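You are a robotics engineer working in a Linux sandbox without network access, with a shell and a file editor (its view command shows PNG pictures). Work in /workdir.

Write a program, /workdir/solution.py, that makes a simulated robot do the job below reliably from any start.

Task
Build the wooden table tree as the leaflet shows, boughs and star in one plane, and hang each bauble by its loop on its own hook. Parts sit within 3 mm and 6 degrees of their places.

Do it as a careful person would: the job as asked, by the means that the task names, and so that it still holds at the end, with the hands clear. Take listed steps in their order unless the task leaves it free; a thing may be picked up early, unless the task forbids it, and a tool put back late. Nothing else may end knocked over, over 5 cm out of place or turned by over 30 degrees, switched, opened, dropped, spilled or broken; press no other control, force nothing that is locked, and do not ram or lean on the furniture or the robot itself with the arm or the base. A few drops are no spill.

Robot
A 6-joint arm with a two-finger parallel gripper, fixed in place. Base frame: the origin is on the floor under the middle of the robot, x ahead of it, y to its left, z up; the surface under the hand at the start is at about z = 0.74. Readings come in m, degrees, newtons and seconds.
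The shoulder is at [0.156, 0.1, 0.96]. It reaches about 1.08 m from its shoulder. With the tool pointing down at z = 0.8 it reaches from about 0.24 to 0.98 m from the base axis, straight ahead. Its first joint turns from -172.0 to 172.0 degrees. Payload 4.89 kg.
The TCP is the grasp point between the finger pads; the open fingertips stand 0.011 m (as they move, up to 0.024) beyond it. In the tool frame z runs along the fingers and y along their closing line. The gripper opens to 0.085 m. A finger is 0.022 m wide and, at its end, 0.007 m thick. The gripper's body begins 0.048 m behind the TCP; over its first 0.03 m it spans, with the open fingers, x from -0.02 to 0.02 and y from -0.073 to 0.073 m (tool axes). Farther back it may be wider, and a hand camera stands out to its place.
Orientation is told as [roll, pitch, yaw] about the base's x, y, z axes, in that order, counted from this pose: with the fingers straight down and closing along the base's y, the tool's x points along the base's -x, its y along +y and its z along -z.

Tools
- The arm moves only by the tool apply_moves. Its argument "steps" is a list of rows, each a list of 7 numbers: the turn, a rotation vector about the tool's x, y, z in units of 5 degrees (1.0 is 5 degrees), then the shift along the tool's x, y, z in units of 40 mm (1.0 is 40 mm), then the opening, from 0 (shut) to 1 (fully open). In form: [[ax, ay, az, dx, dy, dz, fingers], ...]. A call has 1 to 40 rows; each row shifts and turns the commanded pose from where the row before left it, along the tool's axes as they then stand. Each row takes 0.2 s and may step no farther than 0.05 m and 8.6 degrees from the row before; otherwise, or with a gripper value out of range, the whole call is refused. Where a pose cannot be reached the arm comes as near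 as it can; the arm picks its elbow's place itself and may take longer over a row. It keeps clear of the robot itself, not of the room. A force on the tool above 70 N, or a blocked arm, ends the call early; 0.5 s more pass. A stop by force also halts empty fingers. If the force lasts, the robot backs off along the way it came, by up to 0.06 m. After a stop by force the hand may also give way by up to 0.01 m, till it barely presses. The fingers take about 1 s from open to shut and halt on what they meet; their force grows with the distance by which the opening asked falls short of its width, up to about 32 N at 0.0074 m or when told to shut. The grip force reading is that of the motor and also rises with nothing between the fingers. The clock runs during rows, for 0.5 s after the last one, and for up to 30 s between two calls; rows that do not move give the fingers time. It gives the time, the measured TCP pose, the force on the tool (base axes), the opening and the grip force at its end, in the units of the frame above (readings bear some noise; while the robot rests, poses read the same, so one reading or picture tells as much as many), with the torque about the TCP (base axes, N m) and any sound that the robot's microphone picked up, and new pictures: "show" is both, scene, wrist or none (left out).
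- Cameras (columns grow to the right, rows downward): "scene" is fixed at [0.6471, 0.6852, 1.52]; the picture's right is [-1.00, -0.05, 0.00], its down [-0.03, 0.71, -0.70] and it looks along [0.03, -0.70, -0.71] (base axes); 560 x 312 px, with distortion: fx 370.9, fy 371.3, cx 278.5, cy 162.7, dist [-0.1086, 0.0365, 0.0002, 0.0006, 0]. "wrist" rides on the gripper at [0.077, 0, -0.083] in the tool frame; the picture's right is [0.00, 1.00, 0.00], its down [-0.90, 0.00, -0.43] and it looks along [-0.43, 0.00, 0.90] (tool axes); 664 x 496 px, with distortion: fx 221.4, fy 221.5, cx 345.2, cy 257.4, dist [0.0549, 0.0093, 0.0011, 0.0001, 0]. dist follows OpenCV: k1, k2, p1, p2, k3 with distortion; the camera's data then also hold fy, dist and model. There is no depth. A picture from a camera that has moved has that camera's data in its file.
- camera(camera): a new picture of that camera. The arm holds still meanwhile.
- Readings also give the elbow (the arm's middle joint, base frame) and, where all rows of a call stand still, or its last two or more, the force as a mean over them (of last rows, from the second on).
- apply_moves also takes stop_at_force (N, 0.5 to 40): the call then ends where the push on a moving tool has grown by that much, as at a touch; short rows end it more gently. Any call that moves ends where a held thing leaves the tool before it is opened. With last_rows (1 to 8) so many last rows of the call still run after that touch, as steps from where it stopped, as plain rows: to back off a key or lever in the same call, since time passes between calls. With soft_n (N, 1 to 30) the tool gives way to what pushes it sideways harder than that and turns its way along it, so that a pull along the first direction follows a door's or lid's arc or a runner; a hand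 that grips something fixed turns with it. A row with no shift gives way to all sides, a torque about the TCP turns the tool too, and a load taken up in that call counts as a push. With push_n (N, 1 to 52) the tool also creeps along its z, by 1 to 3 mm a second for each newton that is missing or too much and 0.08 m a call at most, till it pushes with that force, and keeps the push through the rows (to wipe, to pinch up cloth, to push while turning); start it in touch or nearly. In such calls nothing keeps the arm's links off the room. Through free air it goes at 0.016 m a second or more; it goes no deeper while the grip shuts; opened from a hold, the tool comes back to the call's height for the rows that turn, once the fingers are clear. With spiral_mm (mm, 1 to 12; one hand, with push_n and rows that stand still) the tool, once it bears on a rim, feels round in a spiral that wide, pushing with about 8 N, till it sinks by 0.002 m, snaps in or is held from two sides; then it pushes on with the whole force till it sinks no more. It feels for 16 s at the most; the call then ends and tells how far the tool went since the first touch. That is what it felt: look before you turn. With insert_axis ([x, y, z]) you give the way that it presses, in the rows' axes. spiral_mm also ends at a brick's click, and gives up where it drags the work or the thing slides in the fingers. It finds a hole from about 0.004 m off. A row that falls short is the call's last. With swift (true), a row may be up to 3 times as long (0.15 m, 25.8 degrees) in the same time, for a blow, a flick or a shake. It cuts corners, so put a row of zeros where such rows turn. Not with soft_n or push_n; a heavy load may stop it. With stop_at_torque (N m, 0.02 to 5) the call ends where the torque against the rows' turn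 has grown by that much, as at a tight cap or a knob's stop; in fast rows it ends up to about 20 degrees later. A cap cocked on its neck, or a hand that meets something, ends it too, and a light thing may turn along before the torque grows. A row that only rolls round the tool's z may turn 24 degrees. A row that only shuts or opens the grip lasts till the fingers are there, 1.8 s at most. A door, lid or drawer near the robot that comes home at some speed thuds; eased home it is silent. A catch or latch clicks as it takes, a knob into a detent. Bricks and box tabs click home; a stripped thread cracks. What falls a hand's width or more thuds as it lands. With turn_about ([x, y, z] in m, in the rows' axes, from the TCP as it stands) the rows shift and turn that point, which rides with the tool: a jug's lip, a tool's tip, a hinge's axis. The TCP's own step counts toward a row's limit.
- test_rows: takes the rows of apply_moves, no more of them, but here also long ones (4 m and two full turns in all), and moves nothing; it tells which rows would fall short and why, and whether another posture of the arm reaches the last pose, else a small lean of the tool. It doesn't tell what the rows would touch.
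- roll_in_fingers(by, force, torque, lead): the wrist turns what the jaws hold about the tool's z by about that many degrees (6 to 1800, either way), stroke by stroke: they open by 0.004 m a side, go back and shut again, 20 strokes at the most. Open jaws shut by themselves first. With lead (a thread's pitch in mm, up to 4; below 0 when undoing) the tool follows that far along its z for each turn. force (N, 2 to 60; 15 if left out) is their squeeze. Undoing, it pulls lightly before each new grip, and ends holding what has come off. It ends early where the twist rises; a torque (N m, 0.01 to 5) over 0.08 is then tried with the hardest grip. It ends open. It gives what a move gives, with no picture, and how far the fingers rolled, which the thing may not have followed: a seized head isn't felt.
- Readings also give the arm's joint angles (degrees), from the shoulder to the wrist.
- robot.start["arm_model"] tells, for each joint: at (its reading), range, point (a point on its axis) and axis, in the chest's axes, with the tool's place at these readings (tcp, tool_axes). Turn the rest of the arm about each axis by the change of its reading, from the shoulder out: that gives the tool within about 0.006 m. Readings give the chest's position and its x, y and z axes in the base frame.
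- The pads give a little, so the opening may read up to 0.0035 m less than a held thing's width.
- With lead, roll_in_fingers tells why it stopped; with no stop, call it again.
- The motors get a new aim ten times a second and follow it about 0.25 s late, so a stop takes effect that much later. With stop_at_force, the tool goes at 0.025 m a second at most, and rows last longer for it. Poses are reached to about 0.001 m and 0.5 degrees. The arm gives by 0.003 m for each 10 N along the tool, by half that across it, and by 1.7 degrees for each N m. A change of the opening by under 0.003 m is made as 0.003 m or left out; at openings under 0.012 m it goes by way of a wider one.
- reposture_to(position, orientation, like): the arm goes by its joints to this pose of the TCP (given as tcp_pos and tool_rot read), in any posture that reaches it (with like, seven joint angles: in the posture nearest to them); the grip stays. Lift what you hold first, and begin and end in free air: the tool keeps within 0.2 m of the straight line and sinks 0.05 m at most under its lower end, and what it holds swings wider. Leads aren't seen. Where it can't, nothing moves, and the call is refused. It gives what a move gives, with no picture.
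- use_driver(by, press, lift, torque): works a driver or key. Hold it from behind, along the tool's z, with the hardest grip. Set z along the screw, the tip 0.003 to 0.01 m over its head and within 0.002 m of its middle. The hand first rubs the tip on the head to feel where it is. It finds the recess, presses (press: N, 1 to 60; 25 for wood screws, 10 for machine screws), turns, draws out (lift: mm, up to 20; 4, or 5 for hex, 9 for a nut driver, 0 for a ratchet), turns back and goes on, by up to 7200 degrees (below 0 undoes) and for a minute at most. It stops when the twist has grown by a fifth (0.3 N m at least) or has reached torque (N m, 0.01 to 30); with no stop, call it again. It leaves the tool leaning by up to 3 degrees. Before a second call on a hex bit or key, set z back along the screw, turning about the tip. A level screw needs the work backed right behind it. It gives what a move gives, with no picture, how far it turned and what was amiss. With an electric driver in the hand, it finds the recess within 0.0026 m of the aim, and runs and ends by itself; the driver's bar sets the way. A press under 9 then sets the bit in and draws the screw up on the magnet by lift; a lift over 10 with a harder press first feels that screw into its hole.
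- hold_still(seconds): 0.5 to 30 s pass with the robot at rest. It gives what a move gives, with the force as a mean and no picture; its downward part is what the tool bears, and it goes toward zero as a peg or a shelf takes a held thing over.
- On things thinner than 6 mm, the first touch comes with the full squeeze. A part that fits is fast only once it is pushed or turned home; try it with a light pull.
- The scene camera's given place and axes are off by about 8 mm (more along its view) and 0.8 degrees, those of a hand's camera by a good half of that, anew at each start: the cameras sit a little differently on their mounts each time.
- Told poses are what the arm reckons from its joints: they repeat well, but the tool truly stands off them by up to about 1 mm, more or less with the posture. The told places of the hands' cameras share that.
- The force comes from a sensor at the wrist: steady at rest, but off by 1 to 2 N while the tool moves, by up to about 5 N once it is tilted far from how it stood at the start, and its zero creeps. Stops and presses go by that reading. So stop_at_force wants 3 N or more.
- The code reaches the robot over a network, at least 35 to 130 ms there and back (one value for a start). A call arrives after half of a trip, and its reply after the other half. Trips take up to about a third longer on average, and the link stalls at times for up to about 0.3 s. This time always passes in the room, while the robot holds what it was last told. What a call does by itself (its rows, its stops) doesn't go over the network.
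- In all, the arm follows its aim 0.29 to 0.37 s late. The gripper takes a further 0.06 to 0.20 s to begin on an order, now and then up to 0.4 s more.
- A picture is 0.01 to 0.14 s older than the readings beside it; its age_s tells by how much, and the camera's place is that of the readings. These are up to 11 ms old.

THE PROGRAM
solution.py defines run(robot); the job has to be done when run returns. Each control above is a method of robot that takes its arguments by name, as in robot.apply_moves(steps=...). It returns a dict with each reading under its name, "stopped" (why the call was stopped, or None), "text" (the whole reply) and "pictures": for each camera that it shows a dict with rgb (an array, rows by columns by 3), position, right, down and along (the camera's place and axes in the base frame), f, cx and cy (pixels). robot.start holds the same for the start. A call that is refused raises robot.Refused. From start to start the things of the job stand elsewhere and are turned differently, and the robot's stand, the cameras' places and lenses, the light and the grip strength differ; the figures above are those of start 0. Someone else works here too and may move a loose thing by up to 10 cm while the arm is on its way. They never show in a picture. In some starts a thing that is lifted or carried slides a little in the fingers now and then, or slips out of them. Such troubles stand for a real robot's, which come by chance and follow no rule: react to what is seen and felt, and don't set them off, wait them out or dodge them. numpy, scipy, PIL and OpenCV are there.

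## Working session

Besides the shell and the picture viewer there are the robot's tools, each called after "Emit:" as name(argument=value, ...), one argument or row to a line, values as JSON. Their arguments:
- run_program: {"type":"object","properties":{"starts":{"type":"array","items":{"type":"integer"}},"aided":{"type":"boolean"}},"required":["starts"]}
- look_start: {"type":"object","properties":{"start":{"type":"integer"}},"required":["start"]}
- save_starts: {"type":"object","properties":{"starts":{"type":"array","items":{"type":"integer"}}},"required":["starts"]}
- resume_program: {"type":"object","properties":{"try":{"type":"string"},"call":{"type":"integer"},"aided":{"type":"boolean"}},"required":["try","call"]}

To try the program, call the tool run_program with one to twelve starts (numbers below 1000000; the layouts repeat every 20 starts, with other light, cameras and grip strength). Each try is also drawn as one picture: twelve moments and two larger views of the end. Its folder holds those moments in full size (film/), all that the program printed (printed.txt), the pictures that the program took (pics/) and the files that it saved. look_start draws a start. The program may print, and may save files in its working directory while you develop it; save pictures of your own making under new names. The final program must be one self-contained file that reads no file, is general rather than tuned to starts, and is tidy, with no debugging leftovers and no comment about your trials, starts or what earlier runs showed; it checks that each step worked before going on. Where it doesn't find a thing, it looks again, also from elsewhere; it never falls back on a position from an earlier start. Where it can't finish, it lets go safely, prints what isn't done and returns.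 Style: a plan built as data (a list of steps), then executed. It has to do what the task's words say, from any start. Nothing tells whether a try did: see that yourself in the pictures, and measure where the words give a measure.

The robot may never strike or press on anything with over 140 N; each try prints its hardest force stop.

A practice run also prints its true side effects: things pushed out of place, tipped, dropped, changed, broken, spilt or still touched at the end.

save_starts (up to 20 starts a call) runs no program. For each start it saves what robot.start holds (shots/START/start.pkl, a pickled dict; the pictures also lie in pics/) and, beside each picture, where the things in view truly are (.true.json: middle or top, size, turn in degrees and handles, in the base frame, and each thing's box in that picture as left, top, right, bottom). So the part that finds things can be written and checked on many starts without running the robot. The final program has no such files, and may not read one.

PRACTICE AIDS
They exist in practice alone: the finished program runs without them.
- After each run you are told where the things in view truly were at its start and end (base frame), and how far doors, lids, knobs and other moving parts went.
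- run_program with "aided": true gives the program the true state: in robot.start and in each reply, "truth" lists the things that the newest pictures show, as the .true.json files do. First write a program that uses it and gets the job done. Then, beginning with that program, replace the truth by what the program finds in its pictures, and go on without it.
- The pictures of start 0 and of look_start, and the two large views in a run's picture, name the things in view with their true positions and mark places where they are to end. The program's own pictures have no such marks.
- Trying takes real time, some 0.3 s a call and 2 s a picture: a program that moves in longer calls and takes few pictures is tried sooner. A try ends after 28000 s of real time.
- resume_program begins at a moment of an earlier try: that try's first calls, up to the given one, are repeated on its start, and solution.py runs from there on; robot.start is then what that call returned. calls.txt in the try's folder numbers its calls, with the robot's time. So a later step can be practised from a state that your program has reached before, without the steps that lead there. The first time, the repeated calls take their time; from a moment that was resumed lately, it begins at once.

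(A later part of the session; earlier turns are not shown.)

```bash
cd /workdir && wc -l src/*.py
```

```text
  103 src/a_geometry.py
  201 src/b_shapes.py
  227 src/c_vision.py
   46 src/d_calibration.py
  156 src/d_finding.py
  160 src/e_room.py
   67 src/f_arm.py
  256 src/g_plan.py
  210 src/h_bench.py
  398 src/i_job.py
 1824 total
```

```bash
cd /workdir && cat src/a_geometry.py src/b_shapes.py src/c_vision.py
```

```text
"""Builds the wooden table tree and hangs its baubles.

Every part is measured with the hand camera just before it is taken, again in the fingers, and once
more after it has been let go. Lengths are in metres and angles in degrees; a pose is a 4 x 4 matrix.
"""
import collections
import contextlib
import copy
import dataclasses
import functools
import heapq
import itertools
import math

import cv2
import numpy as np
from scipy.ndimage import maximum_filter
from scipy.optimize import least_squares
from scipy.spatial import ConvexHull, cKDTree
from scipy.spatial.transform import Rotation

MM = 0.001
TABLE = 0.74
X, Y, Z = np.eye(3)


class Trouble(Exception):
    """A step did not work out."""


# ---------------------------------------------------------------- poses

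def pose(place=(0, 0, 0), turn=(0, 0, 0)):
    """The pose at a place, turned by a rotation vector."""
    T = np.eye(4)
    T[:3, :3] = cv2.Rodrigues(np.radians(np.array(turn, float)))[0]
    T[:3, 3] = place
    return T


def upright(place, yaw):
    return pose(place, (0, 0, yaw))


def tool_pose(place, yaw, lean=0.0):
    """The hand pointing down and leaning ahead along yaw; its camera is behind, looking that way."""
    return upright(place, yaw) @ pose(turn=(0, 180 - lean, 0))


def inverse(T):
    return np.linalg.inv(T)


def carry(T, points):
    return np.asarray(points, float) @ T[:3, :3].T + T[:3, 3]


def shifted(T, by):
    T = T.copy()
    T[:3, 3] += by
    return T


def turn_of(T):
    return Rotation.from_matrix(T[:3, :3]).as_rotvec(degrees=True)


def azimuth(way):
    return math.degrees(math.atan2(way[1], way[0]))


def yaw_of(T):
    return azimuth(T[:3, 0])


def tilt_of(T):
    return math.degrees(math.acos(np.clip(T[2, 2], -1, 1)))


def heading(yaw):
    return np.array([math.cos(math.radians(yaw)), math.sin(math.radians(yaw)), 0.0])


def wrap(angle, period=360.0):
    return (angle + period / 2) % period - period / 2


def norm(v):
    return np.linalg.norm(v, axis=-1)


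def unit(v):
    return v / np.maximum(norm(v), 1e-12)[..., None]


def apart(A, B):
    """Distance and angle between two poses."""
    return norm(A[:3, 3] - B[:3, 3]), norm(turn_of(inverse(A) @ B))


def is_near(A, B, distance, angle):
    return np.all(np.less(apart(A, B), (distance, angle)))


# ---------------------------------------------------------------- the parts' shapes
# A part's origin is the middle of its underside (a bauble's: of its ball), z is up, x is lengthwise.

class Shape:
    """Marks along the edges and wires one can see, convex solids that hide them, and boxes to keep clear of.

    It is put together in mm.
    """

    def __init__(self, ball=0.0):
        self.ball, self.solids, self.bulk = ball, [], []
        self.points, self.tangents = np.zeros((0, 3)), np.zeros((0, 3))
        self.radii, self.lines = np.zeros(0), np.zeros(0, int)

    def solid(self, corners):
        self.solids.append(np.unique(ConvexHull(np.array(corners) * MM).equations.round(7), axis=0))
        return self

    def block(self, xs, ys, zs, turn=(0, 0, 0)):
        spans = np.array([xs, ys, zs]) * MM
        self.bulk.append((pose(turn=turn) @ pose(spans.mean(1)), np.ptp(spans, axis=1) / 2))
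        return self

    def marks(self, points, tangents, radius=0.0):
        self.lines = np.r_[self.lines, np.full(len(points), len(self.points))]
        self.points = np.r_[self.points, points * MM]
        self.tangents = np.r_[self.tangents, unit(tangents)]
        self.radii = np.r_[self.radii, np.full(len(points), radius * MM)]
        return self

    def line(self, *corners, radius=0.0, spacing=2.0):
        for a, b in zip(np.array(corners[:-1], float), np.array(corners[1:], float)):
            count = max(2, round(norm(b - a) / spacing))
            shares = (np.arange(count)[:, None] + 1) / (count + 1)
            self.marks(a + shares * (b - a), np.tile(b - a, (count, 1)), radius)
        return self

    def square(self, width, z, depth=None, spacing=2.0):
        x, y = width / 2, (depth or width) / 2
        return self.line((x, y, z), (-x, y, z), (-x, -y, z), (x, -y, z), (x, y, z), spacing=spacing)

    def box(self, width, depth, low, high, spacing=2.0):
        feet = list(itertools.product((-width / 2, width / 2), (-depth / 2, depth / 2)))
        for x, y in feet:
            self.line((x, y, low), (x, y, high), spacing=spacing)
        self.square(width, high, depth, spacing).block((-width / 2, width / 2), (-depth / 2, depth / 2), (low, high))
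        return self.solid([(x, y, z) for x, y in feet for z in (low, high)])

    def slab(self, outline, pieces, thickness, creases):
        """An outline in x and z, cut from a plank; pieces list the corners of its convex parts."""
        sides = (-thickness / 2, thickness / 2)
        for y in sides:
            self.line(*[(x, y, z) for x, z in outline + outline[:1]])
        for i in creases:
            self.line(*[(outline[i][0], y, outline[i][1]) for y in sides])
        for piece in pieces:
            self.solid([(outline[i][0], y, outline[i][1]) for i in piece for y in sides])
        return self

    def seen_from(self, eye):
        """The shape with marks round the outline of its ball, if it has one."""
        if not self.ball:
            return self
        towards, share = unit(eye), min(self.ball / norm(eye), 0.9)
        ring = circle(1, 40) @ np.linalg.svd(towards[None])[2][1:]
        outline = self.ball / MM * (share * towards + math.sqrt(1 - share ** 2) * ring)
        return copy.copy(self).marks(outline, np.cross(towards, ring))

    def says(self, index):
        """How much each of these marks has to say; those on one long line mostly repeat each other."""
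        return np.bincount(self.lines[index])[self.lines[index]] ** -0.5

    def hides(self, points, eye):
        """Which of these points are out of sight from the eye, all in the shape's own frame."""
        hidden = np.zeros(len(points), bool)
        for planes in self.solids:
            out = points @ planes[:, :3].T + planes[:, 3] + 0.05 * MM
            rate = (eye - points) @ planes[:, :3].T
            cut = -out / np.where(np.abs(rate) < 1e-12, 1e-12, rate)
            enter = np.where(rate < 0, cut, 0).max(1)
            leave = np.where(rate >= 0, cut, 1).min(1)
            hidden |= np.maximum(enter, 0) < np.minimum(leave, 1)
        return hidden


def joined(parts):
    """One shape with the marks and solids of these (shape, pose) pairs."""
    whole = Shape()
    for shape, T in parts:
        whole.lines = np.r_[whole.lines, shape.lines + len(whole.points)]
        whole.points = np.r_[whole.points, carry(T, shape.points)]
        whole.tangents = np.r_[whole.tangents, shape.tangents @ T[:3, :3].T]
        whole.radii = np.r_[whole.radii, shape.radii]
        whole.solids += [planes @ inverse(T) for planes in shape.solids]
    return whole


def resting(shape, T, level):
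    """The pose moved up or down till the shape rests at a level."""
    lowest = min(carry(T, shape.points)[:, 2].min(), T[2, 3] - shape.ball if shape.ball else math.inf)
    return shifted(T, (level - lowest) * Z)


BEVEL = 0.3  # mm by which broken edges make a wooden part look narrower
FOOT_HEIGHT, FOOT_FLOOR = 36 * MM, 6 * MM
TRUNK_STEPS = ((20, 0, 82), (16, 82, 146), (12, 146, 210), (8, 210, 266))  # width, from, to in mm
TRUNK_HEIGHT, HOLDER_HEIGHT, HOLDER_FLOOR = 266 * MM, 30 * MM, 5 * MM
BOUGH_HEIGHT, BOUGH_WIDTH = 34 * MM, 24 * MM
STAR_SPAN, STAR_ARMS = 56.6 * MM, 52.4 * MM  # across the tips of its arms, and how high they are
HOOK = ((0, 7.0), (12.5, 4.0), (23.5, 10.0))  # root, dip and tip in mm: out from the bough's end, and up
BOARD_HEIGHT, BALL_RADIUS, BALL_SUNK = 26 * MM, 14 * MM, 4 * MM
LOOP_HEIGHT, LOOP_RADIUS = 24.8 * MM, 7.5 * MM
PACKING = [(colour, x * MM, y * MM) for colour, y in (("red", -85), ("silver", -29), ("blue", 27)) for x in (-30, 30)]
PACKING += [("gold", 0.0, 92 * MM)]  # what stands where on the board


def circle(radius, count, first=0.0, last=360.0):
    angles = np.radians(np.linspace(first, last, count, endpoint=False))
    return radius * np.c_[np.cos(angles), np.sin(angles)]


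def foot_shape(with_rim):
    shape = Shape().square(20.5, 36.3, spacing=1.5).solid([(x, y, z) for x, y in circle(82, 24) for z in (0, 35.4)])
    for turn in (0, 45, 90, 135):
        shape.block((-85, 85), (-35, 35), (0, 36), (0, 0, turn))
    if with_rim:
        rim = circle(83.4, 90)
        shape.marks(np.c_[rim, np.full(90, 35.5)], np.c_[-rim[:, 1], rim[:, 0], np.zeros(90)])
    return shape


def trunk_shape():
    shape = Shape()
    for width, low, high in TRUNK_STEPS:
        shape.box(width - BEVEL, width - BEVEL, low, high, spacing=2.5)
    return shape.square(20 - BEVEL, 0)


def bough_shape(half, hole):
    right = [(half, 0), (half, 11), (0.6 * half, 15.3), (16, 34)]
    outline = right + [(-x, z) for x, z in right[::-1]]
    shape = Shape().slab(outline, [(0, 1, 2, 5, 6, 7), (2, 3, 4, 5)], 24 - BEVEL, (0, 1, 3, 4, 6, 7))
    for side in (-1, 1):
        shape.line(*[(side * (half + out), 0, up) for out, up in HOOK], radius=1.2)
    for reach, top in ((half, 15), (0.6 * half, 24), (0.3 * half + 8, 34)):
        shape.block((-reach, reach), (-12, 12), (0, top))
    return shape.block((-half - 25, half + 25), (-1.5, 1.5), (3, 11)).square(hole, 34, spacing=1.5)


def star_shape():
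    left = [(-7.5, 53.6), (-28.3, 52.4), (-12.4, 39.3), (-17.4, 19.5), (-8, 25.3), (-8, 0)]
    outline = [(0, 72.7)] + left + [(-x, z) for x, z in left[::-1]]
    pieces = [(12, 0, 1), (1, 2, 3), (10, 11, 12), (3, 4, 5), (8, 9, 10), (5, 6, 7, 8), (1, 3, 5, 8, 10, 12)]
    shape = Shape().slab(outline, pieces, 14, (0, 1, 2, 4, 6, 7, 9, 11, 12))
    return shape.block((-8, 8), (-7, 7), (0, 73)).block((-29, 29), (-7, 7), (19, 54))


def bauble_shape(with_outline):
    """The loop stands in the plane of y and z."""
    loop = circle(LOOP_RADIUS / MM, 30, -55, 245)
    ball = [(x * math.cos(t), y * math.cos(t), 13.8 * math.sin(t))
            for x, y in circle(13.8, 10) for t in np.radians([-80, -50, -17, 17, 50, 80])]
    flat = np.zeros(len(loop))
    shape = Shape(BALL_RADIUS * with_outline).solid(ball)
    shape.block((-13, 13), (-13, 13), (-13, 13)).block((-2, 2), (-8, 8), (13, 33))
    return shape.marks(np.c_[flat, loop] + (0, 0, LOOP_HEIGHT / MM), np.c_[flat, -loop[:, 1], loop[:, 0]], radius=0.7)


def finger_reach(gap):
    """How far the fingertips stand beyond the TCP at an opening."""
    return (math.sqrt(57.0 ** 2 - (gap / MM / 2 - 5) ** 2) - 32) * MM


@functools.cache
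def hand_shape(gap):
    """The gripper with its camera in the tool frame, a little stouter than it is."""
    shape, pad, tip = Shape(), gap / MM / 2, finger_reach(gap) / MM
    for side in (-1, 1):
        shape.solid([(x, side * y, z) for x in (-12, 12) for y, z in
                     ((pad - 0.5, tip + 1), (pad + 9, tip + 1), (pad + 14, tip - 38), (pad - 0.5, tip - 38))])
        shape.solid([(x, side * y, z) for x in (-20, 20) for y, z in
                     ((pad - 0.5, tip - 38), (pad + 34, tip - 44), (75, -80), (5, -80))])
        for half, thick, span in ((11, 9, (tip - 19, tip)), (11, 15, (tip - 40, tip - 19)), (20, 34, (-80, tip - 40))):
            shape.block((-half, half), (side * pad, side * (pad + thick)), span)
    shape.solid(list(itertools.product((-21, 21), (-40, 40), (-80, -56))))
    shape.solid(list(itertools.product((-38, 38), (-45, 45), (-150, -72))))
    shape.block((-21, 21), (-60, 60), (-95, -48)).block((-42, 42), (-45, 45), (-310, -73))
    return shape.block((-62, 0), (-21, 21), (-129, -73)).block((0, 103), (-22, 22), (-120, -73))


FOOT, FOOT_HOLE = foot_shape(True), foot_shape(False)
BAUBLE, LOOP, BALL = bauble_shape(True), bauble_shape(False), Shape(BALL_RADIUS)
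TRUNK, STAR = trunk_shape(), star_shape()
HOLDER = Shape().box(80, 80, 0, 30, spacing=4)
BOARD = Shape().box(116, 250, 0, 26, spacing=6)
TABLETOP = Shape().block((-2000, 2000), (-2000, 2000), (-100, 0))
LEAFLET_LEAN = 30  # it leans back along its y from its front edge, with the wall behind it
LEAFLET = (Shape().block((-225, 225), (-8, 40), (0, 316), (-LEAFLET_LEAN, 0, 0))
           .block((-225, 225), (0, 200), (0, 20)).block((-1000, 1000), (215, 400), (0, 1500))
           .solid([(x, y, z) for x in (-225, 225) for y, z in ((-5, 0), (155, 280), (200, 0))]))

# ---------------------------------------------------------------- pictures, and fitting shapes to them

GAMMA = 2.2


class View:
    """A picture with its camera; mount is the correction to the camera's told pose."""

    def __init__(self, picture, mount=None, tool=None, gap=None):
        self.image = picture["rgb"].astype(np.float32)
        self.light = (self.image / 255) ** GAMMA
        self.size = np.array(self.image.shape[1::-1])
        u, _, vt = np.linalg.svd(np.array([picture[axis] for axis in ("right", "down", "along")], float).T)
        self.told = pose(picture["position"])
        self.told[:3, :3] = u @ vt
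        self.camera = self.told if mount is None else self.told @ mount
        self.focal = np.array([picture["f"], picture.get("fy", picture["f"])], float)
        self.middle = np.array([picture["cx"], picture["cy"]], float)
        self.lens = np.array(picture.get("dist", np.zeros(5)), float)
        self.tool = tool
        self.blockers = [] if tool is None else [(hand_shape(round(gap, 3)), tool)]

    @property
    def eye(self):
        return self.camera[:3, 3]

    def edges(self):
        """For each pixel the squared colour slopes, from which the slope in any direction follows."""
        down, right = np.gradient(cv2.GaussianBlur(self.image, (0, 0), 0.7), axis=(0, 1))
        return cv2.GaussianBlur(np.dstack([(right * right).sum(2), (right * down).sum(2), (down * down).sum(2)]), (0, 0), 0.8)

    def behind(self, *blockers):
        """This view with more (shape, pose) pairs in the way."""
        view = copy.copy(self)
        view.blockers = self.blockers + list(blockers)
        return view

    def from_tool(self):
        """This view in the tool frame."""
        view, back = copy.copy(self), inverse(self.tool)
        view.camera, view.blockers = back @ self.camera, [(shape, back @ T) for shape, T in self.blockers]
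        return view

    def foreseen(self, tool, gap):
        """A view that tells what would be in sight with the hand at another pose and opening."""
        view = copy.copy(self)
        view.camera, view.tool = tool @ inverse(self.tool) @ self.camera, tool
        view.blockers = [(hand_shape(round(gap, 3)), tool)]
        return view

    def project(self, points):
        q = (np.asarray(points, float) - self.eye) @ self.camera[:3, :3]
        x, y = np.moveaxis(np.clip(q[..., :2] / np.maximum(q[..., 2:], 1e-6), -2, 2), -1, 0)
        k1, k2, p1, p2, k3 = self.lens
        r = x * x + y * y
        gain = 1 + r * (k1 + r * (k2 + r * k3))
        bent = [x * gain + 2 * p1 * x * y + p2 * (r + 2 * x * x), y * gain + p1 * (r + 2 * y * y) + 2 * p2 * x * y]
        return np.stack(bent, -1) * self.focal + self.middle

    def rays(self, pixels):
        matrix = np.array([[self.focal[0], 0, self.middle[0]], [0, self.focal[1], self.middle[1]], [0, 0, 1]])
        flat = cv2.undistortPointsIter(np.asarray(pixels, float).reshape(-1, 1, 2), matrix, self.lens,
                                       None, None, (3, 30, 1e-7)).reshape(-1, 2)
        return unit(np.c_[flat, np.ones(len(flat))] @ self.camera[:3, :3].T)

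    def at_height(self, pixels, z):
        rays = self.rays(pixels)
        return self.eye + rays * ((z - self.eye[2]) / np.minimum(rays[:, 2], -1e-3))[:, None]

    def frames(self, points, border=4):
        pixels = self.project(points)
        ahead = (np.asarray(points) - self.eye) @ self.camera[:3, 2] > 0.01
        return ahead & np.all((pixels >= border) & (pixels <= self.size - 1 - border), -1)

    def sees(self, points, border=4):
        seen = self.frames(points, border)
        for shape, T in self.blockers:
            back = inverse(T)
            seen[seen] = ~shape.hides(carry(back, points[seen]), carry(back, self.eye))
        return seen

    def colours(self, pixels, image=None, how=cv2.INTER_CUBIC):
        """The colours at an array of pixels, rows by columns by 2."""
        grid = np.clip(pixels, -10, 5000).astype(np.float32)
        return cv2.remap(self.image if image is None else image, grid[..., 0], grid[..., 1], how,
                         borderMode=cv2.BORDER_REPLICATE)


def marks_in_sight(view, shape, T):
    """The shape's marks that the view shows clear of each other: indices, pixels, normals and weights."""
    points = carry(T, shape.points)
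    index = np.flatnonzero(view.sees(points) & ~shape.hides(shape.points, carry(inverse(T), view.eye)))
    pixels = view.project(points[index])
    along = view.project(points[index] + shape.tangents[index] @ T[:3, :3].T * MM) - pixels
    normals = unit(along[:, ::-1] * (1, -1))
    keep = norm(along) > 0.15
    if len(index) > 1:
        i, j = cKDTree(pixels).query_pairs(5.0, output_type="ndarray").T
        gap = np.abs(np.sum((pixels[i] - pixels[j]) * normals[i], 1))
        crowded = ((shape.lines[index[i]] != shape.lines[index[j]]) & (gap > 0.6) & (gap < 2.6)
                   & (np.abs(np.sum(normals[i] * normals[j], 1)) > 0.9))
        keep[i[crowded]] = keep[j[crowded]] = False
    return index[keep], pixels[keep], normals[keep], np.minimum(norm(along)[keep], 1.0)


def contrast(view, image, pixels, normals, widths, offsets):
    """At these offsets across each mark: the size of the colour step, or how a wire of that half width stands out."""
    spots = pixels[:, None] + offsets[..., None] * normals[:, None]
    along = normals[:, None, ::-1] * (1, -1)

    def band(across):
        centre = spots + across[:, None, None] * normals[:, None]
        return sum(view.colours(centre + k * along, image) for k in (-1, 0, 1)) / 3

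    wire = widths > 0
    half = np.where(wire, widths + 1.3, 0.6)
    left, right = band(-half), band(half)
    size = norm(right - left)
    if wire.any():
        core = (band(widths * 0.5) + band(-widths * 0.5)) / 2
        size[wire] = np.sqrt(np.maximum(np.sum((core - left) * (core - right), 2), 0))[wire]
    return size


def find_edges(view, pixels, normals, widths, reach):
    """The offset and strength of the likeliest edge near each mark.

    It is placed in linear light, because there the lens's blur does not shift it to the dark side.
    """
    offsets = np.arange(-reach - 0.5, reach + 0.51, 0.5)
    size = contrast(view, view.image, pixels, normals, widths, offsets[None])
    middle = size[:, 1:-1]
    peaks = (middle >= size[:, :-2]) & (middle >= size[:, 2:])
    merit = peaks * np.sqrt(middle) * np.exp(-0.5 * (offsets[1:-1] / reach) ** 2)
    rows, best = np.arange(len(pixels)), merit.argmax(1) + 1
    near = offsets[best, None] + np.arange(-3, 4) * 0.5
    linear = contrast(view, view.light, pixels, normals, widths, near)
    top = linear[:, 1:-1].argmax(1) + 1
    a, b, c = (linear[rows, top + k] for k in (-1, 0, 1))
    fine = np.clip(0.5 * (a - c) / np.minimum(a - 2 * b + c, -1e-9), -1, 1)
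    return near[rows, top] + 0.5 * fine, np.where(merit.max(1) > 0, size[rows, best], 0)


@dataclasses.dataclass
class Fit:
    """A fitted pose, and the share of marks that the pictures bear out."""
    pose: np.ndarray
    support: float = 0.0


def matches(view, shape, T, reach):
    """Marks of the shape, where the view shows them, the normals there, weights, and whether each is distinct."""
    shape = shape.seen_from(carry(inverse(T), view.eye))
    index, pixels, normals, weights = marks_in_sight(view, shape, T)
    if len(index) == 0:
        return None
    widths = shape.radii[index] * view.focal[0] / norm(carry(T, shape.points[index]) - view.eye)
    offsets, strength = find_edges(view, pixels, normals, widths, reach)
    trust = weights * strength ** 2 / (strength ** 2 + 12.0 ** 2) * np.where(widths > 0, 0.3, 1.0)
    return (shape.points[index], pixels + offsets[:, None] * normals, normals, trust,
            weights * shape.says(index), strength > 5)


def fit(shape, T, views, slack, reaches=(6, 4, 3, 2, 2), about=None):
    """Moves a pose till the shape's marks lie on the pictures' edges.

    slack tells how far it may be off: mm along and degrees about the axes of a frame, by default the shape's own.
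    """
    slack = np.array(slack, float)
    free = np.flatnonzero(slack)
    frame = T if about is None else about
    local = inverse(frame) @ T

    def moved(x):
        step = np.zeros(6)
        step[free] = x
        return frame @ pose(step[:3] * MM, step[3:]) @ local

    def misses(x):
        now = moved(x)
        return np.concatenate([np.sum((view.project(carry(now, m[0])) - m[1]) * m[2], 1) for view, m in found])

    x = np.zeros(len(free))
    for reach in reaches:
        found = [(view, m) for view in views if (m := matches(view, shape, moved(x), reach))]
        if sum(len(m[0]) for _, m in found) < 8:
            return Fit(T)
        trust, weights, distinct = (np.concatenate([m[k] for _, m in found]) for k in (3, 4, 5))
        miss = misses(x)
        slopes = np.stack([(misses(x + 0.01 * e) - miss) / 0.01 for e in np.eye(len(free))], 1)
        step = np.zeros(len(free))
        for scale in np.geomspace(reach * 0.6, reach * 0.25, 6):
            weight = trust / (1 + ((miss + slopes @ step) / scale) ** 2) ** 2
            stiffness = slopes.T @ (slopes * weight[:, None]) + np.diag(slack[free] ** -2.0)
            step = -np.linalg.solve(stiffness, slopes.T @ (weight * miss) + x / slack[free] ** 2)
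        x = x + step
    return Fit(moved(x), np.average(distinct & (np.abs(misses(x)) < 0.8), weights=weights))


def best_fit(shape, starts, *arguments, merit=lambda found: found.support, **options):
    return max((fit(shape, T, *arguments, **options) for T in starts), key=merit)


def scan(shape, starts, views, spans, about=None, count=8):
    """From grids of poses round the starts, those where the marks lie best on edges; spans is ordered as a fit's slack."""
    grid = np.stack(np.meshgrid(*(np.atleast_1d(span) for span in spans), indexing="ij"), -1)
    steps = np.tile(np.eye(4), (grid[..., 0].size, 1, 1))
    steps[:, :3, :3] = Rotation.from_rotvec(grid.reshape(-1, 6)[:, 3:], degrees=True).as_matrix()
    steps[:, :3, 3] = grid.reshape(-1, 6)[:, :3] * MM
    peaks = []
    for T in starts:
        frame = T if about is None else about
        poses, scores = frame @ steps @ inverse(frame) @ T, np.zeros(len(steps))
        for view in views:
            outline = shape.seen_from(carry(inverse(T), view.eye))
            index, _, normals, weights = (column[::2] for column in marks_in_sight(view, outline, T))
            if len(index):
                points = (poses[:, :3, :3] @ outline.points[index].T + poses[:, :3, 3:]).swapaxes(1, 2)
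                tensor = view.colours(view.project(points), view.edges, cv2.INTER_LINEAR)
                x, y = normals.T
                slope = np.sqrt(np.abs(np.sum(tensor * np.c_[x * x, 2 * x * y, y * y], 2)))
                scores += (slope / (slope + 5) - 0.35) @ (weights * outline.says(index))
        tops = scores >= maximum_filter(scores.reshape(grid.shape[:-1]), 3).ravel()
        peaks += zip(scores[tops], poses[tops])
    return [T for _, T in heapq.nlargest(count, peaks, key=lambda peak: peak[0])]
```

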